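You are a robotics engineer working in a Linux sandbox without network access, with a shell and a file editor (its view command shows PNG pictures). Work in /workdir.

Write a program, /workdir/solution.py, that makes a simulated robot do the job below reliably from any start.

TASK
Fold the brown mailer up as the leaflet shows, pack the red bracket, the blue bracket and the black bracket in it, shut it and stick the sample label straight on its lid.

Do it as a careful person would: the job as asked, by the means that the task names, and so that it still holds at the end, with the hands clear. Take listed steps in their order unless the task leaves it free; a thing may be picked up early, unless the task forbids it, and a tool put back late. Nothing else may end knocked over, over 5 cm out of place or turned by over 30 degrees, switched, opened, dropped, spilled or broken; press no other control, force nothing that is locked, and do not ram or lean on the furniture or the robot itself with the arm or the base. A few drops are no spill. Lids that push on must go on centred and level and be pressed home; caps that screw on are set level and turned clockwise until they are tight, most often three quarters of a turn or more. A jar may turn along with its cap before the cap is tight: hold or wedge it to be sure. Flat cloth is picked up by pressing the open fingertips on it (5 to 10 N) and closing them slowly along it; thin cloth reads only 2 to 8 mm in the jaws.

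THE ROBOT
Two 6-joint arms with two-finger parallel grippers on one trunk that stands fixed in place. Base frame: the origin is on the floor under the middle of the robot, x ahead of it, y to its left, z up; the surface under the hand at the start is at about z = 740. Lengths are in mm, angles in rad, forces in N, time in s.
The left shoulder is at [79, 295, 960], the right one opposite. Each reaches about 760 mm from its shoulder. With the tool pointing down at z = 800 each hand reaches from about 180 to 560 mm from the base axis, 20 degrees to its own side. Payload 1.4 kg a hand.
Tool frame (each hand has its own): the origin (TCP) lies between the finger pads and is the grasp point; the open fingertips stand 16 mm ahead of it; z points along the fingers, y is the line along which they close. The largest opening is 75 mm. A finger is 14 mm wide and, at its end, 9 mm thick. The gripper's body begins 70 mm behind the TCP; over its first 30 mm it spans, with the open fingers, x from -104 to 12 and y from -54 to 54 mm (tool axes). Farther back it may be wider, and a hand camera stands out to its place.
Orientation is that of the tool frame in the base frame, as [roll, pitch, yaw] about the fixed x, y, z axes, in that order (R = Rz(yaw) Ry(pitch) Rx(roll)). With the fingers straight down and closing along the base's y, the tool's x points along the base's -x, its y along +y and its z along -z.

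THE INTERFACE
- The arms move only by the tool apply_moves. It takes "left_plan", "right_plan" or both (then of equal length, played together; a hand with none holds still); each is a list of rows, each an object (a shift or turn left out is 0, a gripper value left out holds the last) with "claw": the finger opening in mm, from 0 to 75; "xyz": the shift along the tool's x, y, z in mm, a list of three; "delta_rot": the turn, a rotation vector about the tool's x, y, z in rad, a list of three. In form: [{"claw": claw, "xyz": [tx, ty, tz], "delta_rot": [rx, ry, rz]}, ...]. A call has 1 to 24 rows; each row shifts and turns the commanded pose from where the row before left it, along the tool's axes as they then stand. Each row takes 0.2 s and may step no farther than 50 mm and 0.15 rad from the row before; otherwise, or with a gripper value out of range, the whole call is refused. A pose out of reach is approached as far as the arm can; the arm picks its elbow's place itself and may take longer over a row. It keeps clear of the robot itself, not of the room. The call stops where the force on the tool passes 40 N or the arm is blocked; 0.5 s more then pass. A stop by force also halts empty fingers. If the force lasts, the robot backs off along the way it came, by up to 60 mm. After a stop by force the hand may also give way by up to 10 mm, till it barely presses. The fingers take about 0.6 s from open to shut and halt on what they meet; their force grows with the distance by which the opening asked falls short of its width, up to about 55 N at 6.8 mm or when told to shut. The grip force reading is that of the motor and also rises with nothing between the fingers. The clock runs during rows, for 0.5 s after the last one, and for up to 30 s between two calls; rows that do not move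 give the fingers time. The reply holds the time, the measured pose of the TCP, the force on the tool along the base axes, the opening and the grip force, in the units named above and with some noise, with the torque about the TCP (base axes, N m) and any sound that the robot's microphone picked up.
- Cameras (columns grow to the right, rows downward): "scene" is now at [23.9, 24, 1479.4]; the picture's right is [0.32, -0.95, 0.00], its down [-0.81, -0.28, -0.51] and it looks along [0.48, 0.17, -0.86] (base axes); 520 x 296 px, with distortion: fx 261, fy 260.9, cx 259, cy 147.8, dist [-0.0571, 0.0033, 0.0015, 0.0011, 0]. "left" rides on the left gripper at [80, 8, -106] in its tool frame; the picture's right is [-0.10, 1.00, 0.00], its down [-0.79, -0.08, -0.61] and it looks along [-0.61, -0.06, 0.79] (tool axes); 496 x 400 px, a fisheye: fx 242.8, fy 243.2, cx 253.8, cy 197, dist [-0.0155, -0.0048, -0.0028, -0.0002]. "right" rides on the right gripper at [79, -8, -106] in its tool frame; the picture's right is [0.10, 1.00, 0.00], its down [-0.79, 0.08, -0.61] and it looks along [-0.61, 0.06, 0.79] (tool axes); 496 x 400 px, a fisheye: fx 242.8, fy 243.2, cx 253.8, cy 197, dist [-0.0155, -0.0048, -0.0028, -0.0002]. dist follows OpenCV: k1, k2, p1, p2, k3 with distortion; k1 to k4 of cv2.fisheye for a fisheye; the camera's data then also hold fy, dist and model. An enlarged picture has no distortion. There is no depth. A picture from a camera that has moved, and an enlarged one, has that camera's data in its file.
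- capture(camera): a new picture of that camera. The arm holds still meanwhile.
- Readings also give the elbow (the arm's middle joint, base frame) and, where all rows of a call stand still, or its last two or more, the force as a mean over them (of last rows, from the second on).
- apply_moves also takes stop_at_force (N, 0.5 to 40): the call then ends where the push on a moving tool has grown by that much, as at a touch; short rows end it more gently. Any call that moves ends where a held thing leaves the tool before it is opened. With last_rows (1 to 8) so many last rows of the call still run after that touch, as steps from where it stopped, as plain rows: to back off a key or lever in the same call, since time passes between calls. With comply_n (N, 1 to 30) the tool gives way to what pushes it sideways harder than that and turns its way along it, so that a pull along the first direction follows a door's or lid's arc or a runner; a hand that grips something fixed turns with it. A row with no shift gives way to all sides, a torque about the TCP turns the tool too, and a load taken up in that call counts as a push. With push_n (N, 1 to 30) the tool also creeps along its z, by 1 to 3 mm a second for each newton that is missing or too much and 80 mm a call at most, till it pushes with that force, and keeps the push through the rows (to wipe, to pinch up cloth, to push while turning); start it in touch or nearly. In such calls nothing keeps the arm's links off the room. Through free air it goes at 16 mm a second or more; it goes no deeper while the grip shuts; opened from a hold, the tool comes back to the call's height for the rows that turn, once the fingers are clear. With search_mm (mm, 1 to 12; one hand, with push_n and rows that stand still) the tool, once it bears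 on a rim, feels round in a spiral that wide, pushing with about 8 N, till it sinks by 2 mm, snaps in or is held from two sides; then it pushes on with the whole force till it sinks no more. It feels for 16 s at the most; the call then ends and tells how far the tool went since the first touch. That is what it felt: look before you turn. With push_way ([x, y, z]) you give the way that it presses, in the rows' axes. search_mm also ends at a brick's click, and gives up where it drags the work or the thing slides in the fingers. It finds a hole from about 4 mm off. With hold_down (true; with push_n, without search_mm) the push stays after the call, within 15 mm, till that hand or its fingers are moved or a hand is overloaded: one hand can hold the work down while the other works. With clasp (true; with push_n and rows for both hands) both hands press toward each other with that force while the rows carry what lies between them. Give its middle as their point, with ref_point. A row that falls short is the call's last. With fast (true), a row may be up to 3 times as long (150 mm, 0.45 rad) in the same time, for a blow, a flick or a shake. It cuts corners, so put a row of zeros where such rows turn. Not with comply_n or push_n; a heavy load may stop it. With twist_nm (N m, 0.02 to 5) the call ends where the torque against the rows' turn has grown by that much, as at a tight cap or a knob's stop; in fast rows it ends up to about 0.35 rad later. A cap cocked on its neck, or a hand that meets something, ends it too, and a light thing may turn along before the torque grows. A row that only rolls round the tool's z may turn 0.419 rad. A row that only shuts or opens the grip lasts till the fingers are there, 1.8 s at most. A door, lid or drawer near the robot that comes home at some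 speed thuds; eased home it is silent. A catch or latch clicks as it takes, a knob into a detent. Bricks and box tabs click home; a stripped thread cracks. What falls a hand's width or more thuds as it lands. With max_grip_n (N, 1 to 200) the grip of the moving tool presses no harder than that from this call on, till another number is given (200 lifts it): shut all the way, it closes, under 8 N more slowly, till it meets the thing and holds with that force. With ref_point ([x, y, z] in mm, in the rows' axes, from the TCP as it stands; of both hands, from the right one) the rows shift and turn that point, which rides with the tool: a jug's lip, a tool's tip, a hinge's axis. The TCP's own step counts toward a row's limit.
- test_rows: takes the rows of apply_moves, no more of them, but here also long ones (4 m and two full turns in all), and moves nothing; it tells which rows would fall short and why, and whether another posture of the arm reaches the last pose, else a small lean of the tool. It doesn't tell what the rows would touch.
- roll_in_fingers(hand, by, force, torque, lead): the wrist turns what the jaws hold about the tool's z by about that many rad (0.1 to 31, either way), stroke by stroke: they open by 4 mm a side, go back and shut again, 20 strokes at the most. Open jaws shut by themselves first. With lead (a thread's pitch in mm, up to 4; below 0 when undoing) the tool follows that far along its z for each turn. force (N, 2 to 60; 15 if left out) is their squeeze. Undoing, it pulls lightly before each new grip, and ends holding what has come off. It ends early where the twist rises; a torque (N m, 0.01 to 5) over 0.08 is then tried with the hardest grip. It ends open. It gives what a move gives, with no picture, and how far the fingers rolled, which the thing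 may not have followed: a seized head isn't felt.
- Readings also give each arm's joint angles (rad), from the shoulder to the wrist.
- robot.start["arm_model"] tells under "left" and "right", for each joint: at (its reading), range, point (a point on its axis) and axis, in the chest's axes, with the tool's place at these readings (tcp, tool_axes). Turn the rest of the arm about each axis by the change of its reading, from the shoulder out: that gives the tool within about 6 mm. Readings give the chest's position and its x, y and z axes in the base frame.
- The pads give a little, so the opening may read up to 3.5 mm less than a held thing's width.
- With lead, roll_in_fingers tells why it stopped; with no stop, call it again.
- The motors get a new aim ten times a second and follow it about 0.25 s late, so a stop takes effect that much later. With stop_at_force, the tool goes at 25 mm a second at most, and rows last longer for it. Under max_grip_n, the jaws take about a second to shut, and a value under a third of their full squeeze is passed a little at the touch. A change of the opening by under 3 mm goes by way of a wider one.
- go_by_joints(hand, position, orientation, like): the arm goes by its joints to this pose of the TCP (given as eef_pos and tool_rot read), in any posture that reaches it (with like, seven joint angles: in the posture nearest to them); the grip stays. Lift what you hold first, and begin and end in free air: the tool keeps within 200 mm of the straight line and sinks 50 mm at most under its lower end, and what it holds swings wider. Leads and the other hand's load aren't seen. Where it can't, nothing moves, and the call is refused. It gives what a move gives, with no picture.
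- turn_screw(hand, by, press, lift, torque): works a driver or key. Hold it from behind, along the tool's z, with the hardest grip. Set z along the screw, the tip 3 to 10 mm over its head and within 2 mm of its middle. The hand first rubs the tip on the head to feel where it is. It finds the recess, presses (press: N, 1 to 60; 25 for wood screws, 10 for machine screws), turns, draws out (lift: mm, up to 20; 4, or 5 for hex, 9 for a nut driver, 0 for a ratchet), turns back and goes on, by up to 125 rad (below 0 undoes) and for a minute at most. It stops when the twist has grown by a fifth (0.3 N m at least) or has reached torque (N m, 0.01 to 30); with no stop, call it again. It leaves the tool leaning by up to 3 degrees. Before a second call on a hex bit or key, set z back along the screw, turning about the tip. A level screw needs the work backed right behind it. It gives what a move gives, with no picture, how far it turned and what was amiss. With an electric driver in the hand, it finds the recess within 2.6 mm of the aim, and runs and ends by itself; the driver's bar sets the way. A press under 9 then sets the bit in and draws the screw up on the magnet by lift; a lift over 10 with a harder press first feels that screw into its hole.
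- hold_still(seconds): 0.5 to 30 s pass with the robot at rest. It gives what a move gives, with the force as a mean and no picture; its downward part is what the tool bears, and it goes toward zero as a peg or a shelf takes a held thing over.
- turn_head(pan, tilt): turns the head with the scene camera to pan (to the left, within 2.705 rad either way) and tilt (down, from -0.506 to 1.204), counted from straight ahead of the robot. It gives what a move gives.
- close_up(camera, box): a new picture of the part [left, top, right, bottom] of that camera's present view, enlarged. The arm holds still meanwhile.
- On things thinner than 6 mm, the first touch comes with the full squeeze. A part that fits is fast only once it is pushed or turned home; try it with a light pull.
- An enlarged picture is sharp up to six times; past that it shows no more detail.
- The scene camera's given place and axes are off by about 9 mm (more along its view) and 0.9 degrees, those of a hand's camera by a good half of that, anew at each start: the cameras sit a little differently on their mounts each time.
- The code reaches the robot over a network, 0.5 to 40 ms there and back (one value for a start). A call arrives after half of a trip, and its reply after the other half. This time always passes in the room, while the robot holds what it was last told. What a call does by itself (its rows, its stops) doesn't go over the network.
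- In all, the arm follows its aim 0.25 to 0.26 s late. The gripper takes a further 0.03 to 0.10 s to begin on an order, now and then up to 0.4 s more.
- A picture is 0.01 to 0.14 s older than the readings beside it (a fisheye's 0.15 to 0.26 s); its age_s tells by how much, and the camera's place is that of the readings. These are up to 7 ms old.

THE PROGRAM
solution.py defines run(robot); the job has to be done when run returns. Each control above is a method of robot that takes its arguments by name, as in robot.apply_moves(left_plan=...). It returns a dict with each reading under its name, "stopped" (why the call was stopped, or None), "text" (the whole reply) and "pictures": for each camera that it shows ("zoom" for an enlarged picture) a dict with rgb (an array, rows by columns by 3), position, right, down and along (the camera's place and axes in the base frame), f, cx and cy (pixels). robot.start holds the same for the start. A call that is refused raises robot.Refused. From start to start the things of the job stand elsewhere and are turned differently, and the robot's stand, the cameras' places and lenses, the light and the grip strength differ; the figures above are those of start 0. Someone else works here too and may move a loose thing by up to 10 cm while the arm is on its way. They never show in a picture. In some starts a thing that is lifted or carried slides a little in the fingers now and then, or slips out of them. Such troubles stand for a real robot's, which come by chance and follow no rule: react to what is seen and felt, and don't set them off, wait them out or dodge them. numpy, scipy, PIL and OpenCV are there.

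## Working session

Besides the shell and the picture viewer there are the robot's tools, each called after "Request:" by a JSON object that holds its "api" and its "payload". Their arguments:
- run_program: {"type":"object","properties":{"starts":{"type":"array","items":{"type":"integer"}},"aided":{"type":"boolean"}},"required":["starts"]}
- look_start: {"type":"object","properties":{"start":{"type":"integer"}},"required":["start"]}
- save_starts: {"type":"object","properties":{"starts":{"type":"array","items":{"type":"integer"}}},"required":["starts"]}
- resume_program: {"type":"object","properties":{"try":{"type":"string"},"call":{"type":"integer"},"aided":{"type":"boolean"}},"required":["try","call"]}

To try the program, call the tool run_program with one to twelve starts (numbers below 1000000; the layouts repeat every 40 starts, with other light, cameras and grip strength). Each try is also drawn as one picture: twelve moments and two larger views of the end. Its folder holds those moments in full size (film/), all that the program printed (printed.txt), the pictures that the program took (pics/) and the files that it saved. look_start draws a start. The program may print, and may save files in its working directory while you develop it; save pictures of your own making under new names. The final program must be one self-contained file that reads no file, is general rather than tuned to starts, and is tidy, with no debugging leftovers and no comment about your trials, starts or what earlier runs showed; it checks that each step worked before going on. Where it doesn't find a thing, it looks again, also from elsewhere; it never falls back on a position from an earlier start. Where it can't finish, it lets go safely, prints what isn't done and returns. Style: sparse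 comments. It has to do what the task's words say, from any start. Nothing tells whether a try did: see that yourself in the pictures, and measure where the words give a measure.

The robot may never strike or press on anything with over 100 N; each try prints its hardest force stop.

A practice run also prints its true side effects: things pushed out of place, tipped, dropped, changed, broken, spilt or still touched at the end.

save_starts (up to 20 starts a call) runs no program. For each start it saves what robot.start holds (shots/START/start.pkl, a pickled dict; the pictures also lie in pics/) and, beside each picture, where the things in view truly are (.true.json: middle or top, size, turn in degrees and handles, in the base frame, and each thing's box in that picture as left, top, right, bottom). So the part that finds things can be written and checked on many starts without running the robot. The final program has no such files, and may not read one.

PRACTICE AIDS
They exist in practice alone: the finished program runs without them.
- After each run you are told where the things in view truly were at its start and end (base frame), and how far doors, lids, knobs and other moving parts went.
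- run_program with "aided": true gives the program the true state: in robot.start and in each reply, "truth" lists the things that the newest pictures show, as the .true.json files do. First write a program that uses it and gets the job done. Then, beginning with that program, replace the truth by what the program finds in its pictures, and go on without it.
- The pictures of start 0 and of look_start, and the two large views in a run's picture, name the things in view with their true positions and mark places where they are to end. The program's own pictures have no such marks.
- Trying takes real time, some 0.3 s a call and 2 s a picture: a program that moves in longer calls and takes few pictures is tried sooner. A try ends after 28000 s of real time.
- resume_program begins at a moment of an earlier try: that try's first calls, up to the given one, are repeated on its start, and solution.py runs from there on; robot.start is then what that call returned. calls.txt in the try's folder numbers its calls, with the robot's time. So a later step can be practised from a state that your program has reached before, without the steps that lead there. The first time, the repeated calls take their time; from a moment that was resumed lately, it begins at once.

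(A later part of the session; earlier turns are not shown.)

```bash
cd /workdir && cat src/a_base.py src/b_rig.py src/c_box.py
```

```text
import re
from contextlib import contextmanager
from functools import cached_property
from itertools import product

import cv2
import numpy as np
from scipy.ndimage import map_coordinates
from scipy.optimize import least_squares
from scipy.spatial import ConvexHull
from scipy.spatial.transform import Rotation

TABLE = 740.0
HANDS = ("left", "right")
X, Y, Z = np.eye(3)
rad = np.radians


class Failed(Exception):
    pass


class Stopped(Failed):
    """The arm met more resistance than the robot allows."""


class Cramped(Failed):
    """There is no room for a motion."""


class Lost(Failed):
    """The mailer isn't seen lying on the bench."""


def other(hand):
    return HANDS[hand == "left"]


def vec(*a):
    return np.array(a, float)


def unit(v):
    v = np.asarray(v, float)
    return v / np.linalg.norm(v, axis=-1, keepdims=True)


def dot(a, b):
    return (a * b).sum(-1)


def rot(v):
    x, y, z = v
    a = (x * x + y * y + z * z) ** 0.5
    if a < 1e-12:
        return np.eye(3)
    k = np.array([[0, -z, y], [z, 0, -x], [-y, x, 0]]) / a
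    return np.eye(3) + np.sin(a) * k + (1 - np.cos(a)) * k @ k


def rotvec(r):
    return Rotation.from_matrix(r).as_rotvec()


def frame(r=np.eye(3), p=(0, 0, 0)):
    t = np.eye(4)
    t[:3, :3], t[:3, 3] = r, p
    return t


def inv(t):
    return frame(t[:3, :3].T, -t[:3, :3].T @ t[:3, 3])


def at(t, p):
    return np.asarray(p, float) @ t[:3, :3].T + t[:3, 3]


def nudge(x):
    return frame(rot(x[3:6]), x[:3])


def hinge(point, axis, angle):
    r = rot(np.asarray(axis, float) * angle)
    return frame(r, point - r @ point)


def flat(x, y, yaw, z=TABLE):
    return frame(rot(Z * yaw), (x, y, z))


def yaw_of(t):
    return np.arctan2(t[1, 0], t[0, 0])


def wrap(a, period=2 * np.pi):
    return (a + period / 2) % period - period / 2


def blend(a, b, s):
    turn = rot(s * rotvec(b[:3, :3] @ a[:3, :3].T))
    return frame(turn @ a[:3, :3], (1 - s) * a[:3, 3] + s * b[:3, 3])


def gap(a, b):
    return np.linalg.norm(a[:3, 3] - b[:3, 3]), np.linalg.norm(rotvec(a[:3, :3].T @ b[:3, :3]))


def shifted(poses, d):
    return frame(p=d) @ poses


def turns(v):
    """Rotation matrices for a stack of rotation vectors."""
    return Rotation.from_rotvec(v.reshape(-1, 3)).as_matrix().reshape(v.shape[:-1] + (3, 3))


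def tipped(axis, degrees):
    return turns(np.multiply.outer(rad(degrees), axis))


def stack(r, p):
    t = np.zeros(np.broadcast_shapes(r.shape[:-2], np.shape(p)[:-1]) + (4, 4))
    t[..., :3, :3], t[..., :3, 3], t[..., 3, 3] = r, p, 1
    return t


def backed(poses, distance):
    return poses @ frame(p=(0, 0, -distance))


def read_pose(reply, hand):
    r = Rotation.from_euler("xyz", reply[hand + "_tool_rot"]).as_matrix()
    return frame(r, reply[hand + "_eef_pos"])


# ---------------------------------------------------------------- arms

WRIST = vec(-44, 0, -166.3)
JOINTS = [0, 1, 3, 4, 5, 6]
MASSES = vec(0, 1.4, 1.0, 0.45, 0.4, 0.7)
GIVE = vec(0, 0.00075, 0.0003, 0.0055, 0.007, 0)  # unread bending, rad per N m
SOFT = 1 / vec(80, 80, 80, 10.5, 10, 10)  # the motors' yield, rad per N m
DRAG = vec(2.5, 7, 4, 4, 6, 4.5) / 1000  # how far friction makes each joint trail, rad
CROOK = np.arctan2(60, 245)
TIP = vec(1, 0, 16)


class Arm:
    """Kinematics. `error` holds the joints' offsets from their readings, then the shoulder's misplacement."""

    def __init__(self, hand, start):
        model = start["arm_model"][hand]
        chest = np.array(start["chest position"], float)
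        self.hand = hand
        self.side = 1 if hand == "left" else -1
        self.points = np.array(model["point"])[JOINTS] + chest
        self.axes = unit(np.array(model["axis"])[JOINTS])
        self.twists = [np.r_[np.c_[np.cross(np.eye(3), a), np.cross(p, a)], np.zeros((1, 4))]
                       for p, a in zip(self.points, self.axes)]
        self.zero = np.array(model["at"])[JOINTS]
        self.limits = np.array(model["range"])[JOINTS]
        axes = Rotation.from_matrix(np.array(model["tool_axes"]).T).as_matrix()
        self.tool = frame(axes, model["tcp"] + chest)
        self.error = np.zeros(11)
        self.command = read_pose(start, hand)
        self.astray = 0.0
        self.claw, self.contact = 75.0, TIP
        self.bias = np.zeros(6)
        self.want = self.push = np.zeros(6)
        self.note(start)
        self.forget()

    def forget(self):
        """Takes where the arm is for where it should be."""
        self.aim, self.want, self.push = self.pose, self.q, np.zeros(3)
        self.trend = self.lag = np.zeros(6)

    def note(self, reply):
        self.q = np.array(reply[self.hand + "_joint angles"])[JOINTS]
        self.lag = (self.want - self.q) * self.push.any()
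        self.read = read_pose(reply, self.hand)
        self.force = np.array(reply[self.hand + "_wrist_force"])
        self.width, self.squeeze = reply[self.hand + "_width"], reply[self.hand + "_grip_force"]

    def links(self, q):
        t, out = np.eye(4), []
        for twist, d in zip(self.twists, (q - self.zero).T[..., None, None]):
            t = t @ (np.eye(4) + np.sin(d) * twist + (1 - np.cos(d)) * (twist @ twist))
            out.append(t)
        return out

    def fk(self, q):
        return self.links(q)[-1] @ self.tool

    def ik(self, goal):
        """Joint angles for one pose or a stack of them; nan beyond reach."""
        x, y, z, p = np.moveaxis(goal[..., :3, :], -1, 0)
        wrist = p + WRIST[0] * x + WRIST[2] * z - self.points[0] * (1, 1, 0) - self.points[1] * Z
        bearing = np.arctan2(wrist[..., 1], wrist[..., 0])
        out = np.stack([np.cos(bearing), np.sin(bearing), 0 * bearing], -1)
        pitch = np.arctan2(dot(z, out), z[..., 2]) % (2 * np.pi)
        r, h = dot(wrist, out) - 20 - 74 * np.sin(pitch), wrist[..., 2] - 74 * np.cos(pitch)
        upper, fore = 264.0, np.hypot(60, 245)
        with np.errstate(invalid="ignore"):
            elbow = np.arccos((r * r + h * h - upper ** 2 - fore ** 2) / (2 * upper * fore))
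        shoulder = np.arctan2(r, h) - np.arctan2(fore * np.sin(elbow), upper + fore * np.cos(elbow))
        across = np.cos(pitch)[..., None] * out - np.sin(pitch)[..., None] * Z
        return np.stack([-self.side * bearing, shoulder, elbow + CROOK, pitch - shoulder - elbow - CROOK,
                         np.arccos(np.clip(-self.side * dot(z, np.cross(Z, out)), -1, 1)),
                         self.side * np.arctan2(dot(y, across), dot(x, across))], -1)

    def margin(self, q):
        return np.nan_to_num(np.minimum(q - self.limits[:, 0], self.limits[:, 1] - q).min(-1), nan=-1)

    def sag(self, q):
        """The joints' unread bending under the arm's weight; left out for a stack of postures."""
        if q.ndim > 1:
            return 0
        links = self.links(q)
        p = np.array([at(l, p) for l, p in zip(links, self.points)])
        axes = np.array([l[:3, :3] @ a for l, a in zip(links, self.axes)])
        centres = np.array([p[0], (p[1] + p[2]) / 2, (p[2] + p[3]) / 2, p[4], p[5],
                            at(links[-1] @ self.tool, (-40, 0, -90))])
        moments = np.cumsum((MASSES[:, None] * centres)[::-1], 0)[::-1] - np.cumsum(MASSES[::-1])[::-1, None] * p
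        return GIVE * 9.81e-3 * (moments[:, 0] * axes[:, 1] - moments[:, 1] * axes[:, 0])

    def shoulder(self, error):
        return frame(p=error[6:9]) @ hinge(self.points[0], (error[9], error[10], 0), 1)

    def truly(self, q, error=None, sag=None):
        error = self.error if error is None else error
        return self.shoulder(error) @ self.fk(q + error[:6] + (self.sag(q) if sag is None else sag))

    def solve(self, goal):
        """Joint readings that put the tool truly at goal."""
        q = self.ik(inv(self.shoulder(self.error)) @ goal)
        return q - self.error[:6] - self.sag(q)

    def strain(self, q, force):
        """How far the command has to lead each joint for the tips to press with a force."""
        links = self.links(q)
        tip = links[-1] @ self.tool @ np.r_[self.contact, 1]
        return SOFT / 1000 * np.stack([dot(l[..., :3, :3] @ a, np.cross((tip - l @ np.r_[p, 1])[..., :3], force))
                                       for l, a, p in zip(links, self.axes, self.points)], -1)

    def stretch(self, a, b):
        """The gap between two postures. Much beyond 1, the robot takes the arm for blocked."""
        d = self.fk(a) - self.fk(b)
        return np.maximum(np.linalg.norm(d[..., :3, 3], axis=-1) / 96, np.linalg.norm(d[..., :3, :3], axis=(-2, -1)) / 0.395)

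    def order(self, goal, push):
        """The next pose to command so that the tool is at goal while its tips press with push (N)."""
        q = self.solve(goal)
        if self.margin(q) < 0:
            raise Failed("a pose is out of the %s arm's reach" % self.hand)
        self.trend = np.clip(self.trend + (q - self.want) / 0.004, -1, 1)
        self.aim, self.want, self.push = goal, q, push
        lead = DRAG * self.trend - self.bias
        if push.any():
            more = self.strain(q, push)
            full = self.stretch(q, q + more)
            lagging = max(self.stretch(q - self.lag, q + more) - full, 0)
            lead = lead + more * min(1, np.clip(1.13 - lagging, 0.5, 1) / full)
        return self.fk(np.clip(q + lead, self.limits[:, 0] + 0.015, self.limits[:, 1] - 0.015))

    @property
    def pose(self):
        return self.truly(self.q)


# ---------------------------------------------------------------- cameras

def camera_pose(pic):
    axes = np.column_stack([pic["right"], pic["down"], pic["along"]])
    return frame(Rotation.from_matrix(axes).as_matrix(), pic["position"])


def pixels(pic, q):
    x, y, z = q[..., 0], q[..., 1], q[..., 2]
    if pic.get("model") == "fisheye":
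        r = np.hypot(x, y) + 1e-9
        th = np.arctan2(r, z)
        s = th * np.polyval(np.r_[pic["dist"][::-1], 1], th * th) / r
        u, v = x * s, y * s
    else:
        u, v = x / np.maximum(z, 1), y / np.maximum(z, 1)
        if pic.get("model") == "radial":
            k1, k2, p1, p2, k3 = pic["dist"]
            r2 = np.minimum(u * u + v * v, 3)
            s = 1 + r2 * (k1 + r2 * (k2 + r2 * k3))
            u, v = (u * s + 2 * p1 * u * v + p2 * (r2 + 2 * u * u),
                    v * s + p1 * (r2 + 2 * v * v) + 2 * p2 * u * v)
    return np.stack([pic["cx"] + pic["f"] * u, pic["cy"] + pic.get("fy", pic["f"]) * v], -1)


def project(pic, cam, points):
    return pixels(pic, at(inv(cam), points))


def sample(image, uv):
    return map_coordinates(image, [uv[..., 1], uv[..., 0]], order=1, cval=np.nan)


# ---------------------------------------------------------------- the robot

DOWN = np.diag([-1.0, 1.0, -1.0])


class Eye:
    """What a camera's true mount (error[:6]) and lens (error[6:9]) have beyond the given ones."""

    def __init__(self, pic):
        self.pic = {k: v for k, v in pic.items() if k != "rgb"}
        self.tone = bench_tone(pic)
        self.nominal = np.eye(4)
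        self.error = np.zeros(9)
        self.tips = [None, None]

    def corrected(self, pic, error=None):
        scale, du, dv = (self.error if error is None else error)[6:9]
        zoom = pic["f"] / self.pic["f"]
        return dict(pic, f=pic["f"] * (1 + scale), fy=pic.get("fy", pic["f"]) * (1 + scale),
                    cx=pic["cx"] + du * zoom, cy=pic["cy"] + dv * zoom)


class Rig:
    """Moves both hands along true poses and keeps track of what they were told."""

    def __init__(self, robot):
        self.robot = robot
        self.arms = {h: Arm(h, robot.start) for h in HANDS}
        self.last, self.clicks = robot.start, 0
        self.eyes = {name: Eye(pic) for name, pic in robot.start["pictures"].items()}
        for hand, arm in self.arms.items():
            self.eyes[hand].nominal = inv(arm.fk(arm.q)) @ camera_pose(robot.start["pictures"][hand])

    def __getitem__(self, hand):
        return self.arms[hand]

    def call(self, name, **args):
        reply = getattr(self.robot, name)(**args)
        if "left_eef_pos" in reply:
            self.last = reply
            for arm in self.arms.values():
                arm.note(reply)
        self.clicks += sum(line.count("click") for line in reply["text"].splitlines() if line.startswith("heard"))
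        return reply

    def wait(self, seconds):
        self.call("hold_still", seconds=seconds)

    def send(self, rows):
        """One call of rows, each a dict hand -> (commanded pose, opening)."""
        plans = {}
        for hand in rows[0]:
            arm = self[hand]
            plans[hand + "_plan"] = plan = []
            for pose, arm.claw in (row[hand] for row in rows):
                step = inv(arm.command) @ pose
                shift, turn = step[:3, 3].round(1), rotvec(step[:3, :3]).round(3)
                plan.append({"xyz": shift.tolist(), "delta_rot": turn.tolist(), "claw": float(np.clip(arm.claw, 0, 75))})
                arm.command = arm.command @ frame(rot(turn), shift)
        reply = self.call("apply_moves", **plans)
        for hand, arm in self.arms.items():
            short = re.search(hand + r" hand out of reach: row ([\d, ]+)\(.*?short by ([\d.]+) mm and ([\d.]+) rad", reply["text"])
            if short:
                arm.astray += len(short[1].split(",")) * (1 + float(short[2]) + 60 * float(short[3]))
            if reply["stopped"]:
                arm.command = arm.read
        return reply

    def play(self, rows, restore=True):
        """Plays rows, and takes them up again where card has merely slid out of the fingers.
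        Any stop relaxes both arms, so an idle hand has its push restored."""
        holds = {hand: (arm.command, arm.claw) for hand, arm in self.arms.items()}
        moving, slips = list(rows[0]), 0
        while rows:
            batch, here = [], {hand: self[hand].command for hand in rows[0]}
            for row in rows:
                count = int(max(max(np.divide(gap(here[h], row[h][0]), (49, 0.147))) for h in row)) + 1
                batch += [{h: (blend(here[h], row[h][0], (k + 1) / count), row[h][1]) for h in row} for k in range(count)]
                here = {h: row[h][0] for h in row}
            reply, rows = self.send(batch[:24]), batch[24:]
            why = reply["stopped"] or ("a hand fell short" if max(self[hand].astray for hand in here) > 25 else "")
            if "left the tool" in why and slips < 4:
                done = int(re.search(r"in row (\d+)", reply["text"])[1])
                rows, slips = [dict(holds, **row) for row in batch[done - 1:]], slips + 1
            elif why:
                for hand in moving:
                    self[hand].forget()
                idle = {hand: hold for hand, hold in holds.items() if hand not in moving}
                if reply["stopped"] and idle and restore:
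                    self.play([idle], False)
                raise (Stopped if reply["stopped"] else Failed)(why)

    def move(self, step=25.0, turn=0.12, rest=0, **ways):
        """ways: hand -> leg or legs; a leg is a true pose, or (pose, opening), or (pose, opening, push)."""
        ways = {h: w if isinstance(w, list) else [w] for h, w in ways.items()}
        rows, here = [], {h: (self[h].aim, self[h].claw, self[h].push) for h in ways}
        for k in range(max(map(len, ways.values()))):
            goals = {}
            for hand, way in ways.items():
                leg = way[min(k, len(way) - 1)]
                leg = leg if isinstance(leg, tuple) else (leg,)
                goals[hand] = leg + (None, here[hand][1], np.zeros(3))[len(leg):]
            count = int(np.ceil(max(max(*np.divide(gap(here[h][0], goals[h][0]), (step, turn)), 1,
                                        np.linalg.norm(goals[h][2] - here[h][2]) / 4) for h in ways)))
            for s in np.arange(1, count + 1) / count:
                rows.append({})
                for hand in ways:
                    (a, ca, fa), (b, cb, fb) = here[hand], goals[hand]
                    rows[-1][hand] = self[hand].order(blend(a, b, s), fa + s * (fb - fa)), ca + s * (cb - ca)
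            here = goals
        self.play(rows + rows[-1:] * rest)

    def go(self, hand, legs, step=6.0, turn=0.07, rest=1):
        self.move(step, turn, rest, **{hand: legs})

    def strive(self, hand, legs, *pace, **more):
        """As go, for legs that bear on something. Tells whether the arm got through."""
        try:
            self.go(hand, legs, *pace, **more)
        except Stopped:
            return False
        return True

    def press(self, hand, leg, *pace, **more):
        """A leg that ends in a hard push; if that stops the arm, it is tried more gently."""
        pose, claw, push = leg
        if not any(self.strive(hand, (pose, claw, push * share), *pace, **more) for share in (1, 0.7, 0.45)):
            raise Stopped("the %s arm is held up" % hand)

    def settle(self, hand):
        """After a move through free air: allows for where the arm has come to rest."""
        arm = self[hand]
        arm.bias = np.clip(arm.bias + 0.8 * (arm.q - arm.want), -0.025, 0.025)

    def jump(self, hand, pose):
        arm = self[hand]
        q = arm.solve(pose)
        order = arm.fk(q)
        self.call("go_by_joints", hand=hand, position=order[:3, 3].tolist(),
                  orientation=Rotation.from_matrix(order[:3, :3]).as_euler("xyz").tolist(),
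                  like=np.insert(q, 2, 0).tolist())
        arm.command, arm.astray, arm.bias = order, 0.0, np.zeros(6)
        arm.forget()

    def grip(self, hand, claw, rest=1):
        self.play([{hand: (self[hand].command, claw)}] * (1 + rest))

    def look(self, camera, box=None):
        if box is None:
            pic = self.call("capture", camera=camera)["pictures"][camera]
        else:
            pic = self.call("close_up", camera=camera, box=[int(b) for b in box])["pictures"]["zoom"]
        eye = self.eyes[camera]
        base = camera_pose(pic) if camera == "scene" else self[camera].pose @ eye.nominal
        view = View(eye.corrected(pic), base @ nudge(eye.error), eye.tone)
        view.raw, view.camera = pic, camera
        return view


# ---------------------------------------------------------------- the mailer

CARD = 3.0
MID = CARD / 2
WALL_X, WALL_Y, EAR_X, WING_X = 93.4, 56.6, 90.2, 82.6
TOP_X, INNER_X, END_X = 151.4, 158.2, 213.8
LID_Y, TUCK_Y, END_Y = 114.5, 224.6, 277.0
SIDES = {"left": -1, "right": 1}


def both(half):
    return np.array(half + [(-x, y) for x, y in half[::-1] if x], float)


class Panel:
    """One stiff piece of the blank. Its frame sits on its crease, with x pointing across it and z inward."""

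    def __init__(self, parent, origin, bearing, outline):
        self.parent = parent
        self.seat = flat(*origin, rad(bearing), MID)
        outline = np.array(outline, float)
        area = np.sum(outline[:, 0] * np.roll(outline[:, 1], -1) - outline[:, 1] * np.roll(outline[:, 0], -1))
        outline = outline if area > 0 else outline[::-1]
        self.outline = at(inv(self.seat), np.c_[outline, np.full(len(outline), MID)])
        self.length = self.outline[:, 0].max()
        corners = self.outline[:, :2].astype(np.float32)
        grid = np.mgrid[8:self.length:14, -98:99:14].reshape(2, -1).T
        inside = [p for p in grid if cv2.pointPolygonTest(corners, tuple(map(float, p)), True) > 3]
        rim = [a + (b - a) * s for a, b in zip(corners, np.roll(corners, -1, 0))
               for s in np.arange(0, 1, 1 / np.ceil(np.linalg.norm(b - a) / 8))]
        self.points = np.pad(np.array(rim + inside), ((0, 0), (0, 1)))
        self.rim = self.points[:len(rim)]


def cut_panels():
    notch = [(0, -103.3), (5.5, -104.8), (9.5, -108.8), (11, -114.3)]
    ear = vec((90.2, 60), (138, 60), (142, 64), (142, 96.8), (117.5, 110.8), (90.2, 112.5))
    wing = vec((82.6, 117.7), (92.3, 119.2), (102.6, 125.6), (114.7, 138.7), (130.8, 164.3), (130.8, 201.2),
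               (82.6, 217.6))
    tuck = [(77.1, TUCK_Y), (77.1, 253), (76.1, 260.7), (72.2, 268.4), (64.7, 274.5), (54.5, END_Y)]
    inner = [(53.9, INNER_X), (50.8, END_X), (41, END_X), (39.5, 216.5), (20, 216.5), (18.5, END_X)]
    panels = {
        "base": Panel(None, (0, 0), 0, both([(WALL_X, -WALL_Y), (WALL_X, WALL_Y)])),
        "front": Panel("base", (0, -WALL_Y), -90, both(notch + [(EAR_X, -114.3), (EAR_X, -WALL_Y)])),
        "back": Panel("base", (0, WALL_Y), 90, both([(EAR_X, WALL_Y), (EAR_X, LID_Y)])),
        "lid": Panel("back", (0, LID_Y), 90, both([(WING_X, LID_Y), (WING_X, TUCK_Y)])),
        "tuck": Panel("lid", (0, TUCK_Y), 90, both(tuck))}
    for side, s in SIDES.items():
        bearing = 90 - 90 * s
        for name, parent, x, half in (("outer", "base", WALL_X, [(58.2, WALL_X), (58.2, TOP_X)]),
                                      ("top", side + " outer", TOP_X, [(53.9, TOP_X), (53.9, INNER_X)]),
                                      ("inner", side + " top", INNER_X, inner)):
            panels[side + " " + name] = Panel(parent, (s * x, 0), bearing, both(half)[:, ::-1] * (s, 1))
        panels[side + " front ear"] = Panel("front", (s * EAR_X, -80), bearing, ear * (s, -1))
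        panels[side + " back ear"] = Panel("back", (s * EAR_X, 80), bearing, ear * (s, 1))
        panels[side + " wing"] = Panel("lid", (s * WING_X, 182), bearing, wing * (s, 1))
    return panels


PANELS = cut_panels()


def chain(name):
    """A panel and all that hang on it."""
    names = [name]
    for child, panel in PANELS.items():
        if panel.parent in names:
            names.append(child)
    return names


def folded(degrees):
    return stack(tipped(-Y, degrees), 0 * X)


class Box:
    """Where the mailer's base lies and how far each crease is folded, in degrees."""

    def __init__(self, pose, angles=None):
        self.pose = pose
        self.angles = dict(dict.fromkeys(list(PANELS)[1:], 0.0), **(angles or {}))
        self.frames = {}

    def crease(self, name):
        """The panel's frame as it would be with its crease flat."""
        panel = PANELS[name]
        if panel.parent is None:
            return self.pose @ panel.seat
        return self.frame(panel.parent) @ inv(PANELS[panel.parent].seat) @ panel.seat

    def frame(self, name):
        if name not in self.frames:
            self.frames[name] = self.crease(name) @ folded(self.angles.get(name, 0))
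        return self.frames[name]

    def bent(self, angles):
        return Box(self.pose, dict(self.angles, **angles))

    def moved(self, pose):
        return Box(pose, self.angles)

    def cloud(self, names=PANELS, but=()):
        return np.concatenate([at(self.frame(name), PANELS[name].points) for name in names if name not in but])

    def raised(self, but=()):
        points = self.cloud(but=but)
        return points[points[:, 2] > TABLE + 12]
```

```bash
cd /workdir && cat src/f_plan.py
```

```text
# ---------------------------------------------------------------- the hand's bulk

AMPLE = 28  # gaps are not told apart beyond this


class Block:
    """A convex piece of the hand, from its rectangular sections (z, x from, x to, y from, y to)."""

    def __init__(self, *sections):
        corners = vec(*[(x, y, z) for z, x0, x1, y0, y1 in sections for x in (x0, x1) for y in (y0, y1)])
        self.corners = corners
        self.faces = np.unique(ConvexHull(corners).equations.round(5), axis=0).astype(np.float32)
        edges = [(k, k ^ bit) for k in range(len(corners)) for bit in (1, 2)] + list(enumerate(range(4, len(corners))))
        points = np.concatenate([np.linspace(corners[a], corners[b], 2 + int(np.ptp(corners[[a, b]], axis=0).max() / 38))
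                                 for a, b in edges])
        self.points = points[np.unique((points / 13).round(), axis=0, return_index=True)[1]]

    def distance(self, points):
        """The least gap to each of a stack of clouds, given as (x, y, z) by clouds by points."""
        low, high = self.corners.min(0) - AMPLE, self.corners.max(0) + AMPLE
        near = np.logical_and.reduce([(p > a) & (p < b) for p, a, b in zip(points, np.float32(low), np.float32(high))])
        found = np.full(near.shape, AMPLE, np.float32)
        found[near] = (self.faces[:, :3] @ points[:, near] + self.faces[:, 3:]).max(0)
        return found.min(1)


FINGER = [Block((16, -6, 8, 0, 9), (0, -22, 8, 0, 10), (-32, -56, 8, 0, 17)),
          Block((-32, -56, 8, 0, 17), (-50, -90, 8, 0, 26), (-66, -90, 8, 0, 28))]
BODY = [Block((-58, -92, 10, -44, 44), (-70, -104, 12, -54, 54), (-126, -102, 11, -56, 56)),
        Block((-96, 0, 100, -28, 28), (-140, 0, 108, -28, 28)),
        Block((-120, -80, -8, -36, 36), (-205, -84, -4, -40, 40))]

# Balls (x, y, z, radius) that stand for the hand, the two wrist links and the forearm.
BALLS = [vec(*b) for b in (
    [(-6, -3, -77, 19), (-66, 6, -68, 11), (-98, -35, -100, 8), (-100, 35, -98, 6), (-50, -35, -97, 9),
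     (-44, 39, -99, 9), (-18, -54, -113, 6), (-12, 35, -97, 8), (-44, 4, -146, 34), (91, 0, -124, 10), (39, 2, -124, 4)],
    [(-2, 0, 2, 38), (66, 0, -9, 39)],
    [(0, -28, 13, 35), (2, 31, 12, 33), (68, 0, 83, 37), (-29, 0, 37, 9)],
    [(-53, 0, 0, 32), (-121, 0, 0, 29)])]
RADII = np.concatenate(BALLS)[:, 3]
LINKS = slice(len(BALLS[0]), None)
NOTHING = np.zeros((0, 3))


def spread(poses, points):
    """Where points of the tool are at each of a stack of poses."""
    return points @ poses[..., :3, :3].swapaxes(-1, -2) + poses[..., None, :3, 3]


def hand_points(claw):
    finger = np.concatenate([b.points for b in FINGER]) + Y * claw / 2
    return np.concatenate([finger, finger * (1, -1, 1)] + [b.points for b in BODY])


def balls(arm, poses):
    q = arm.ik(inv(arm.shoulder(arm.error)) @ poses)
    bearing, pitch, fore = -arm.side * q[..., 0], q[..., 1:4].sum(-1), q[..., 1:3].sum(-1) - CROOK
    out = np.stack([np.cos(bearing), np.sin(bearing), 0 * bearing], -1)
    pivot = np.cross(Z, out)
    link = np.sin(pitch)[..., None] * out + np.cos(pitch)[..., None] * Z
    along = np.sin(fore)[..., None] * out + np.cos(fore)[..., None] * Z
    swing = np.cross(link, pivot)
    x, y, z, p = np.moveaxis(poses[..., :3, :], -1, 0)
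    wrist = p + WRIST[0] * x + WRIST[2] * z
    frames = [(p, x, y, z), (wrist, swing, np.cross(z, swing), z),
              (wrist - 74 * link, swing, pivot, link), (wrist - 74 * link, along, pivot, np.cross(along, pivot))]
    return np.concatenate([o[..., None, :] + b[:, :3] @ np.stack(axes, -2) for b, (o, *axes) in zip(BALLS, frames)], -2)


def posture(arm):
    """An arm's balls where the robot takes it to be, and where it is told to be."""
    return balls(arm, np.array([arm.fk(arm.q), arm.command]))


def as_read(arm, poses):
    return arm.fk(arm.solve(poses))


def apart(a, b):
    """The least gap between each of the arm postures a and all of the postures b."""
    b = b[np.isfinite(b).all((1, 2))]
    b, radii = b.reshape(-1, 3), np.tile(RADII, len(b))
    squares = (a * a).sum(-1)[..., None] + (b * b).sum(-1) - 2 * a @ b.T
    return ((np.sqrt(np.maximum(squares, 0)) - radii).min(-1, initial=999) - RADII).min(-1)


def gaps(poses, claw, cloud):
    """How far the fingers, and the rest of the hand, stay from a cloud at each of the poses."""
    found, cloud = np.full((2, len(poses)), 99.0), np.float32(np.c_[cloud, np.ones(len(cloud))].T)
    for first in range(0, len(poses) if cloud.size else 0, 64):
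        points = np.float32(np.linalg.inv(poses[first:first + 64])[:, :3].swapaxes(0, 1)) @ cloud
        found[1, first:first + 64] = np.min([b.distance(points) for b in BODY], 0)
        points[1] = np.abs(points[1]) - claw / 2
        found[0, first:first + 64] = np.min([b.distance(points) for b in FINGER], 0)
    return found


# ---------------------------------------------------------------- what stands about

class Bench:
    """The bench's front edge, and blocks (pose of the middle, half sizes) around all that must not be touched."""

    def __init__(self):
        self.front = 0.0
        self.blocks = {}

    def put(self, name, pose, xs, ys, zs):
        limits = vec(xs, ys, zs)
        self.blocks[name] = pose @ frame(p=limits.mean(1)), np.ptp(limits, axis=1) / 2

    def without(self, *names):
        bench = Bench()
        bench.front, bench.blocks = self.front, {name: block for name, block in self.blocks.items() if name not in names}
        return bench

    def solids(self, *names):
        return [np.maximum(at(pose, half * vec(*product((-1, 1), repeat=3))), (-9999, -9999, TABLE))
                for name, (pose, half) in self.blocks.items() if name in names]

    def distance(self, points, radii=0.0, but=()):
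        """The least gap to the blocks for each of a stack of point sets."""
        least, points = np.full(len(points), 50.0), np.ascontiguousarray(np.moveaxis(points, -1, 0), np.float32)
        low, high = points.min(2).T - np.max(radii) - 50, points.max(2).T + np.max(radii) + 50
        for name, (pose, half) in self.blocks.items():
            extent = np.abs(pose[:3, :3]) @ half
            near = ((low < pose[:3, 3] + extent) & (high > pose[:3, 3] - extent)).all(1)
            if name not in but and near.any():
                local = np.tensordot(np.float32(pose[:3, :3].T), points[:, near] - np.float32(pose[:3, 3, None, None]), 1)
                beyond = np.abs(local) - np.float32(half[:, None, None])
                found = np.sqrt((np.maximum(beyond, 0) ** 2).sum(0)) + np.minimum(beyond.max(0), 0)
                least[near] = np.minimum(least[near], (found - radii).min(1))
        return least


def trunk_gap(points):
    x, y, z = np.moveaxis(points, -1, 0)
    return np.minimum(*[np.hypot(np.maximum(a, 0), np.maximum(b, 0)) + np.minimum(np.maximum(a, b), 0)
                        for a, b in ((x - 166, z - 864), (x - 88, np.minimum(np.abs(y) - 240, z - 1000)))])


def reach(arm, poses):
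    """How far, in mm, each pose is from the limits of the arm's reach."""
    q = arm.solve(poses)
    free = np.minimum(np.minimum(arm.margin(q), 2.5 - q[..., 2]) * 150, 64 * (q[..., 2] - CROOK) ** 2) - 3
    return np.where(free > 0, free, -99)


def told(arm, poses, pushes):
    """Where the arm has to be told to go to press at these poses, and how far that stretches it."""
    q = np.nan_to_num(arm.solve(poses))
    more = arm.strain(q, pushes)
    stretch = arm.stretch(q, q + more)
    return arm.truly(q + more / np.maximum(stretch, 1)[:, None]), stretch


def postures(arm, legs):
    """The postures that an arm will pass through, or be told to, along legs."""
    poses, _, pushes = map(np.array, zip(*legs))
    return balls(arm, as_read(arm, np.r_[poses, told(arm, poses, pushes)[0]]))


def leeway(arm, bench, poses, claw, mate=None, but=(), push=0 * Z):
    """The least room that each pose leaves to the arm's limits, the trunk, the clutter and the other arm."""
    free = reach(arm, poses)
    k = np.flatnonzero(free > 0)
    if len(k):
        b, hand = balls(arm, poses[k]), spread(poses[k], hand_points(claw))
        found = [free[k], bench.distance(hand, 4, but), bench.distance(b[:, LINKS], RADII[LINKS] + 4)]
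        stances = [(poses[k], b, hand)]
        if np.abs(push).max() > 3:
            orders, stretch = told(arm, poses[k], np.broadcast_to(push, (len(poses), 3))[k])
            found.append(125 - 100 * stretch)
            stances.append((orders, balls(arm, orders), spread(orders, hand_points(claw))))
        for stance, b, hand in stances:
            found += [(trunk_gap(b) - RADII).min(1), trunk_gap(hand).min(1)]
            if mate is not None:
                found.append(0.7 * apart(balls(arm, as_read(arm, stance)), mate) - 4)
        free[k] = np.nan_to_num(np.min(found, 0), nan=-99)
    return free


def elbow_room(poses, claw, cloud, touched):
    """The least room that each pose leaves to the bench top and the mailer. The fingers may meet `touched`."""
    upper = hand_points(claw)
    free = (poses[:, 2, :3] @ upper[upper[:, 2] < -20].T).min(1) + poses[:, 2, 3] - TABLE
    k = np.flatnonzero(free > -5)
    fingers, body = gaps(poses[k], claw, touched)
    free[k] = np.min([free[k], body, np.where(fingers > 0, 99, 12 + 4 * fingers), *gaps(poses[k], claw, cloud)], 0)
    return free


# ---------------------------------------------------------------- choosing among ways to move

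class Ways:
    """Ways for a hand to do one thing: each step has a stack of tool poses, one for each way."""

    def __init__(self, hand, cost=0.0, but=()):
        self.hand, self.cost, self.but, self.steps, self.grip = hand, cost, but, [], 0

    def add(self, poses, claw, cloud=NOTHING, touched=NOTHING, push=0 * Z):
        self.steps.append((poses, claw, cloud, touched, push))

    def rooms(self, arm, bench, mate, steps):
        free = np.full(len(steps[0][0]), 99.0)
        for poses, claw, _, _, push in steps:
            k = np.flatnonzero(free > -12)
            free[k] = np.minimum(free[k], leeway(arm, bench, poses[k], claw, mate, self.but, push))
        for poses, claw, cloud, touched, _ in steps:
            k = np.flatnonzero(free > -12)
            free[k] = np.minimum(free[k], elbow_room(poses[k], claw, cloud, touched))
        return free

    def straying(self, near):
        """A cost for starting away from where the hand is."""
        return 0 if near is None else np.minimum(np.linalg.norm((self.steps[0][0] - near) * (20, 20, 20, 0.1), axis=(1, 2)), 6)

    def choose(self, rig, bench, mate=None, near=None):
        """Notes the best way's number, legs, room and score."""
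        free = self.rooms(rig[self.hand], bench, mate, self.steps)
        scores = np.minimum(free, 8) + np.minimum(free, 24) / 4 + 3 * np.minimum(free, 0) - self.cost - self.straying(near)
        self.way = k = np.argmax(scores)
        self.room, self.score = free[k], scores[k]
        self.legs = [(poses[k], claw, push) for poses, claw, _, _, push in self.steps]
        return self

    def groups(self):
        return [self.steps]

    @cached_property
    def sample(self):
        """Some of the ways that keep clear of the mailer itself."""
        samples = []
        for steps in self.groups():
            order, own = np.random.default_rng(0).permutation(len(steps[0][0])), np.zeros(0)
            while len(own) < len(order) and (own >= 4).sum() < 48:
                some = order[len(own):len(own) + 256]
                own = np.r_[own, np.min([elbow_room(poses[some], *more[:3]) for poses, *more in steps], 0)]
            samples.append(order[:len(own)][own >= min(own.max() - 4, 4)][:48])
        return samples

    def placed(self, rig, bench, shifts, floor):
        """The room of the best way, with the mailer moved by each of the shifts."""
        least = np.full(len(shifts), 99.0)
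        for steps, good in zip(self.groups(), self.sample):
            best = np.full(len(shifts), -99.0)
            for some in np.split(good, [6]):
                live = np.flatnonzero((least > floor) & (best < np.minimum(least, 18)))
                free = np.full((len(live), len(some)), 99.0)
                for check in (lambda poses, *_: reach(rig[self.hand], poses),
                              lambda poses, claw, push: leeway(rig[self.hand], bench, poses, claw, None, self.but, push)):
                    for poses, claw, _, _, push in steps:
                        n, k = np.nonzero(free > np.maximum(best[live], floor)[:, None])
                        free[n, k] = np.minimum(free[n, k], check(shifts[live[n]] @ poses[some[k]], claw,
                                                                  shifts[live[n], :3, :3] @ push))
                best[live] = np.maximum(best[live], free.max(1, initial=-99))
            least = np.minimum(least, best)
        return least


class Weave(Ways):
    """A motion whose steps may each be taken in an attitude of its own."""

    def groups(self):
        return [[step] for step in self.steps]

    def choose(self, rig, bench, mate=None, near=None):
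        arm = rig[self.hand]
        frees = [self.rooms(arm, bench, mate, steps) for steps in self.groups()]
        total, before, trail = np.zeros(1), None, []
        for (poses, *_), free in zip(self.steps, frees):
            cost = np.maximum(16 - free, 0) ** 2 / 16 + self.cost + (0 if trail else self.straying(near))
            keep = np.argsort(cost)[:260]
            q = np.nan_to_num(arm.ik(poses[keep]), nan=9)
            turning = np.zeros(len(q)) if before is None else ((before[:, None] - q) ** 2 * (4, 2, 2, 2, 2, 1)).sum(-1)
            sums = total[:, None] + 8 * turning
            total, before = sums.min(0) + cost[keep], q
            trail.append((keep, sums.argmin(0)))
        k, picks = total.argmin(), []
        for keep, came in trail[::-1]:
            picks.insert(0, keep[k])
            k = came[k]
        self.room = self.score = min(free[k] for free, k in zip(frees, picks))
        self.legs = [(poses[k], claw, push) for (poses, claw, _, _, push), k in zip(self.steps, picks)]
        return self


PLACES = np.array([flat(x, y, rad(yaw)) for x in range(300, 541, 20) for y in range(-120, 341, 25)
                   for yaw in range(-160, -29, 10)])
MISSES = np.array([flat(5 * x, 5 * y, rad(1.5 * x * y), 0) for x in (-1, 1) for y in (-1, 1)])


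def distances(places, pose):
    """How far places lie from a pose, in mm, with turning counted in."""
    return np.linalg.norm((places - pose) * (110, 110, 0, 1), axis=(-2, -1))


def footing(bench, box, shifts):
    """The mailer's room among the clutter, and that of its base on the bench."""
    corners = spread(shifts, at(box.pose, list(product((-WALL_X, WALL_X), (-WALL_Y, WALL_Y), [0]))))
    cloud = box.cloud()
    cloud = cloud[np.unique((cloud / 36).round(), axis=0, return_index=True)[1]]
    cloud = spread(shifts, cloud)
    return np.min([corners[..., 0].min(1) - bench.front + 20, bench.distance(cloud, 6), trunk_gap(cloud).min(1)], 0)


def rate_places(rig, bench, places, states, needs, floor=0):
    """The least room that a stretch of work leaves if the mailer lies at each of the places."""
    shifts = places @ inv(states[0].pose)
    free = np.full(len(places), 99.0)
    for rate in ([lambda s, b=b: footing(bench, b, s) for b in states]
                 + [lambda s, w=w: w.placed(rig, bench, s, floor) for w in needs]):
        k = np.flatnonzero(free > floor)
        if len(k):
            free[k] = np.minimum(free[k], rate(shifts[k]))
    return free


def slide(bench, box, place):
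    """Poses along which the mailer can be slid to a place, and the room lacking on them."""
    middle = frame(p=at(inv(box.pose), box.cloud().mean(0)) * (1, 1, 0))
    start, end = (vec(*(t @ middle)[:2, 3], 200 * (wrap(yaw_of(t) + 1) - 1)) for t in (box.pose, place))
    rng, best = np.random.default_rng(0), (-np.inf,)
    for attempt in range(300):
        vias = [start + (end - start) * s + rng.normal(size=3) * 70 for s in np.sort(rng.random(min(attempt, 1 + attempt % 2)))]
        stations = [start] + vias + [end]
        line = np.concatenate([[start]] + [np.linspace(a, b, 2 + int(np.linalg.norm(b - a) / 22))[1:]
                                           for a, b in zip(stations, stations[1:])])
        poses = stack(turns(line[:, 2:] / 200 * Z), xyz(line[:, 0], line[:, 1], TABLE)) @ inv(middle)
        free = footing(bench, box, poses @ inv(box.pose))
        steps = np.arange(len(free))
        room = (free - np.min([free[0] + steps - 2, free[-1] + steps[::-1] - 2, 0 * steps + 8], 0)).min()
        best = max(best, (min(room, 0) - len(poses) / 20, poses, room), key=lambda b: b[0])
        if best[2] >= 0 and (attempt == 0 or attempt > 60):
            break
    return best[1:]


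# ---------------------------------------------------------------- through free air

def lifted(arm, pose, height):
    """Joints for a posture that high above a pose, drawn in toward the shoulder as far as need be."""
    inward = unit((arm.points[0] - pose[:3, 3]) * (1, 1, 0))
    q = arm.solve(np.array([shifted(pose, Z * height + inward * s) for s in np.arange(0, 200, 10)]))
    q = q[np.argmax(q[:, 2] > 0.7)] if (q[:, 2] > 0.7).any() else arm.q
    return np.clip(q, arm.limits[:, 0] + 0.08, arm.limits[:, 1] - 0.08)


def route(arm, bench, goal, claw, cloud, mate, but=(), high=False):
    """Tool poses along straight joint motions that keep clear of everything, and the room lacking on them."""
    start, end = arm.solve(arm.aim), arm.solve(goal)
    start = start if arm.margin(start) > 0 else arm.q
    if arm.margin(end) < 0:
        raise Failed("a pose is out of the %s arm's reach" % arm.hand)
    rng, rest, best = np.random.default_rng(0), arm.solve(home_pose(arm)), (-np.inf, None)
    heights = [(0, 0), (40, 40), (100, 40), (40, 100), (100, 100), (160, 160), (220, 220)]
    for attempt in range(70):
        up, down = heights[attempt % 7]
        vias = [lifted(arm, arm.aim, up), lifted(arm, goal, down)] if up else []
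        if attempt >= 7:
            middle = (start + end) / 2 if attempt % 2 else rest
            via = middle + rng.normal(size=6) * (0.2, 0.25, 0.25, 0.3, 0.35, 0.5) * (attempt > 20)
            vias.insert(len(vias) // 2, np.clip(via, arm.limits[:, 0] + 0.1, arm.limits[:, 1] - 0.1))
        stations = [start] + vias + [end]
        q = np.concatenate([np.linspace(a, b, 2 + int(np.abs((b - a) * (18, 18, 14, 11, 11, 11)).max()))[1:]
                            for a, b in zip(stations, stations[1:])])
        poses = arm.truly(q)
        ends = np.minimum(np.arange(len(q)) + 1, np.arange(len(q))[::-1])
        wanted, widest = np.minimum(ends * 6 - 4, 22), max(claw, arm.claw)
        score = (leeway(arm, bench, poses, widest, mate, but) - np.minimum(wanted, 14))[:-1].min(initial=9)
        if score > best[0]:
            links = np.linalg.norm(balls(arm, poses)[:, LINKS, None] - cloud[::4], axis=-1).min(-1, initial=99)
            free = np.min([elbow_room(poses, widest, cloud, NOTHING), elbow_room(poses, claw, cloud, NOTHING),
                           (links - RADII[LINKS]).min(1), spread(poses, hand_points(widest))[..., 2].min(1) - TABLE,
                           (backed(poses, -85)[:, 2, 3] - TABLE - 60) if high else 99 + 0 * ends], 0)
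            best = max(best, (min(score, (free - wanted)[:-1].min(initial=9)), q), key=lambda b: b[0])
        if best[0] >= (0 if attempt < 14 else -5):
            break
    return [arm.truly(q) for q in best[1][:-1]] + [goal], best[0]


def home_pose(arm):
    return frame(attitude(180, 0, 22), (310, arm.side * 335, 1050))
```

```bash
cd /workdir && cat lg.sh tr.sh && for s in 16 6 2; do echo == $s; grep -E '^[a-z_]+ #' runs/128_start$s/log.txt | tr '\n' ';'; echo; done; ls -la --time-style=full-iso runs/128_start*/log.txt; cat exp/dry.py; cat src/d_see.py | head -80
```

```text
# compact log: bash lg.sh RUN [from-regex]
sed -n "/${2:-.}/,\$p" runs/$1/log.txt | grep -v "held thing left" | sed 's/While trying to/WTT/; s/stopped in row . //; s/the force on the tool passed its limit at 40 N.*/40N/; s/  */ /g' | cut -c1-140 | tr '\n' ';' | sed 's/;\([a-zA-Z]\)/\n\1/g'; echo
awk -v a=$2 -v b=$3 '{n=substr($1,2)+0} n>=a && n<=b' runs/$1/trace.txt | sed 's/\[ */[/g; s/\. */ /g; s/ \]/]/g; s/-0\([] ]\)/0\1/g; s/ d0 t0//; s/  */ /g' | cut -c1-110
== 16
lift_front #81 102s;lift_front #101 129s;lift_front #124 158s;set_front #145 195s;set_back #172 244s;close_side #225 333s;close_side #407 611s;pack #531 846s;pack #552 881s;pack #571 910s;fold_flaps #591 943s;shut #692 1170s;stick #726 1235s;end #764 1329s;
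== 6
lift_front #80 103s;lift_front #102 132s;lift_front #131 166s;set_front #152 204s;set_back #197 282s;close_side #236 354s;close_side #436 647s;pack #560 877s;pack #592 926s;pack #609 948s;fold_flaps #626 971s;shut #727 1190s;shut #739 1200s;shut #751 1212s;shut #763 1223s;
== 2
lift_front #81 102s;lift_front #100 128s;lift_front #123 158s;set_front #170 273s;set_back #215 370s;close_side #268 466s;close_side #457 781s;close_side #509 842s;close_side #543 885s;close_side #578 933s;
-rw-r--r-- 1 agent agent 1090 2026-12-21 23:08:17.863637988 +0000 runs/128_start12/log.txt
-rw-r--r-- 1 agent agent 2065 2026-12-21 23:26:38.323674007 +0000 runs/128_start16/log.txt
-rw-r--r-- 1 agent agent 1876 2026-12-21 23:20:18.626689484 +0000 runs/128_start19/log.txt
-rw-r--r-- 1 agent agent 1469 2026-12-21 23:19:45.355926640 +0000 runs/128_start2/log.txt
-rw-r--r-- 1 agent agent 1657 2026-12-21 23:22:39.083728471 +0000 runs/128_start38/log.txt
-rw-r--r-- 1 agent agent 1584 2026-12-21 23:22:15.935576391 +0000 runs/128_start4/log.txt
-rw-r--r-- 1 agent agent 2119 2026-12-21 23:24:51.674376865 +0000 runs/128_start6/log.txt
-rw-r--r-- 1 agent agent 2330 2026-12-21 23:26:32.127683851 +0000 runs/128_start9/log.txt
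"dry run with ideal physics"
exec(open('/workdir/tmp/t2.py').read().split("if __name__")[0])
import traceback
class Refused(Exception): pass
def dry(n,angles=None,pose=None,locked_=(),packed=False):
    j=mkjob(n,not packed); rig=j.rig; rig.robot=types.SimpleNamespace(Refused=Refused)
    if angles: j.box=Box(pose if pose is not None else j.box.pose,angles)
    for s in locked_: j.locked.append(s); j.box=locked(j.box,s)
    if packed: j.packed=list(BRACKETS)
    def play(rows,restore=True):
        for h,(p,c) in rows[-1].items():
            a=rig[h]; a.command=p; a.claw=c; a.q=a.want; a.width=max(c,3); a.squeeze=9
        if any(f.name=='roll' for f in traceback.extract_stack()): rig.clicks+=0.2
    rig.play=play; rig.call=lambda *a,**k: None
    j.observe=lambda hand=None: None; j.spot=lambda *a: None; j.spot_label=lambda *a: None
    ap=j.approach
    def approach(make,mate=None,look=None):
        t=time.time(); w=ap(make,mate,look); print('   %s/%s %s room %.0f %.0fs'%(*[f.name for f in traceback.extract_stack()[-3:-1]],w.hand,w.room,time.time()-t),flush=True); return w
    j.approach=approach; fp=j.find_place
    def find_place(works,wishes=()):
        t=time.time(); p=fp(works,wishes); print('   place',pz(p),'%.0f'%j.rate(j.bench,works,p[None],-12)[0],['%.0f'%j.rate(j.bench,[w],p[None],-12)[0] for w in wishes],'%.0fs'%(time.time()-t)); return p
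    j.find_place=find_place; pe=j.pending
    def pending():
        w,s=pe(); print(w,pz(j.box.pose),flush=True); return w,s
    j.pending=pending
    return j
if __name__=='__main__':
    j=dry(int(sys.argv[1])); j.work()


OUTLINE = both([
    (0, -103.3), (5.5, -104.8), (9.5, -108.8), (11, -114.3), (90.2, -114.3), (90.2, -112.5), (117.5, -110.8),
    (142, -96.8), (142, -64), (138, -60), (142, -58.2), (151.4, -58.2), (151.4, -53.9), (213.8, -50.8),
    (213.8, -41), (216, -39.5), (216, -20), (213.8, -18.5), (213.8, 18.5), (216, 20), (216, 39.5), (213.8, 41),
    (213.8, 50.8), (151.4, 53.9), (151.4, 58.2), (142, 58.2), (138, 60), (142, 64), (142, 96.8), (117.5, 110.8),
    (90.2, 112.5), (90.2, 114.5), (92.3, 119.2), (102.6, 125.6), (114.7, 138.7), (130.8, 164.3), (130.8, 201.2),
    (82.6, 217.6), (82.6, 224.6), (77.1, 224.6), (77.1, 253), (76.1, 260.7), (72.2, 268.4), (64.7, 274.5),
    (54.5, 277)])


def edge_points(poly, step=5.0, shortest=7.0):
    """Points along a counter-clockwise outline, and the outward normals there."""
    points, normals = [], []
    for a, b in zip(poly, np.roll(poly, -1, 0)):
        length = np.linalg.norm(b - a)
        if length >= shortest:
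            t = (b - a) / length
            count = max(1, int(length / step))
            for s in 2 + (length - 4) * (np.arange(count) + 0.5) / count:
                points.append([*(a + t * s), 0])
                normals.append([t[1], -t[0], 0])
    return np.array(points), np.array(normals)


# ---------------------------------------------------------------- seeing

class View:
    """A picture, its camera's believed pose, and how like card or bench each pixel is."""

    def __init__(self, pic, cam, tone):
        self.pic, self.cam = pic, cam
        f = np.log(pic["rgb"].astype(np.float32) + 4)
        self.red = f[..., 0] - f[..., 1] - tone[0]
        self.blue = f[..., 2] - f[..., 1] - tone[1]
        self.light = pic["rgb"].mean(-1, dtype=np.float32) / tone[2]
        self.card = (self.red - 1.5 * self.blue) / 0.5
        self.green = 1 - (self.red + 0.583 * self.blue) / 0.292
        self.white = (self.light > 1.2) & (self.card < 0.6) & (self.green < 0.6)
        self.bluish = (self.blue > 0.42) & (self.red < 0)
        self.black = (self.light < 0.3) & (self.red < 0.7) & ~self.bluish

    def px(self, points):
        return project(self.pic, self.cam, points)


def bench_tone(pic):
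    rgb = cv2.blur(pic["rgb"].astype(np.float32), (3, 3))
    f = np.log(rgb + 4)
    u, v = f[..., 0] - f[..., 1], f[..., 2] - f[..., 1]
    ok = (rgb[..., 1] > 70) & (u < -0.08) & (u > -0.6) & (v < 0) & (v > -0.45) & (u + v < -0.24)
    return np.median(u[ok]), np.median(v[ok]), np.median(rgb[ok].mean(-1))


def plan_grid(z, cell, xs=(100, 900), ys=(-600, 700)):
    gx, gy = np.meshgrid(np.arange(*xs, cell), np.arange(*ys, cell), indexing="ij")
    return np.stack([gx, gy, np.full(gx.shape, z)], -1)


def find_blank(view):
    """Rough pose of the flat blank in a scene view, and how well it fits (0 to 1)."""
    cell, half = 4.0, 62
    grid = plan_grid(TABLE + CARD, cell)
    uv = view.px(grid)
    light = np.nan_to_num(sample(view.light, uv))
    card = np.nan_to_num(sample(view.card, uv))
    is_card = (card > 0.55) & (card < 1.7) & (light > 0.55)
    is_bench = (np.nan_to_num(sample(view.green, uv)) > 0.55) & (light > 0.5)
    vote = is_card.astype(np.float32) - is_bench
    middle, best = vec(0, 70), (-np.inf,)
    for yaw in rad(np.arange(0, 360, 3)):
        poly = (OUTLINE - middle) @ rot(Z * yaw)[:2, :2].T / cell + half
        inside = cv2.fillPoly(np.zeros((2 * half + 1,) * 2, np.uint8), [np.rint(poly[:, ::-1]).astype(np.int32)], 1)
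        ring = cv2.dilate(inside, np.ones((9, 9), np.uint8)) - inside
        kernel = inside.astype(np.float32) - ring
        score = cv2.filter2D(vote, -1, kernel, borderType=cv2.BORDER_CONSTANT) / np.abs(kernel).sum()
        k = np.unravel_index(score.argmax(), score.shape)
        if score[k] > best[0]:
            best = score[k], grid[k], yaw
```

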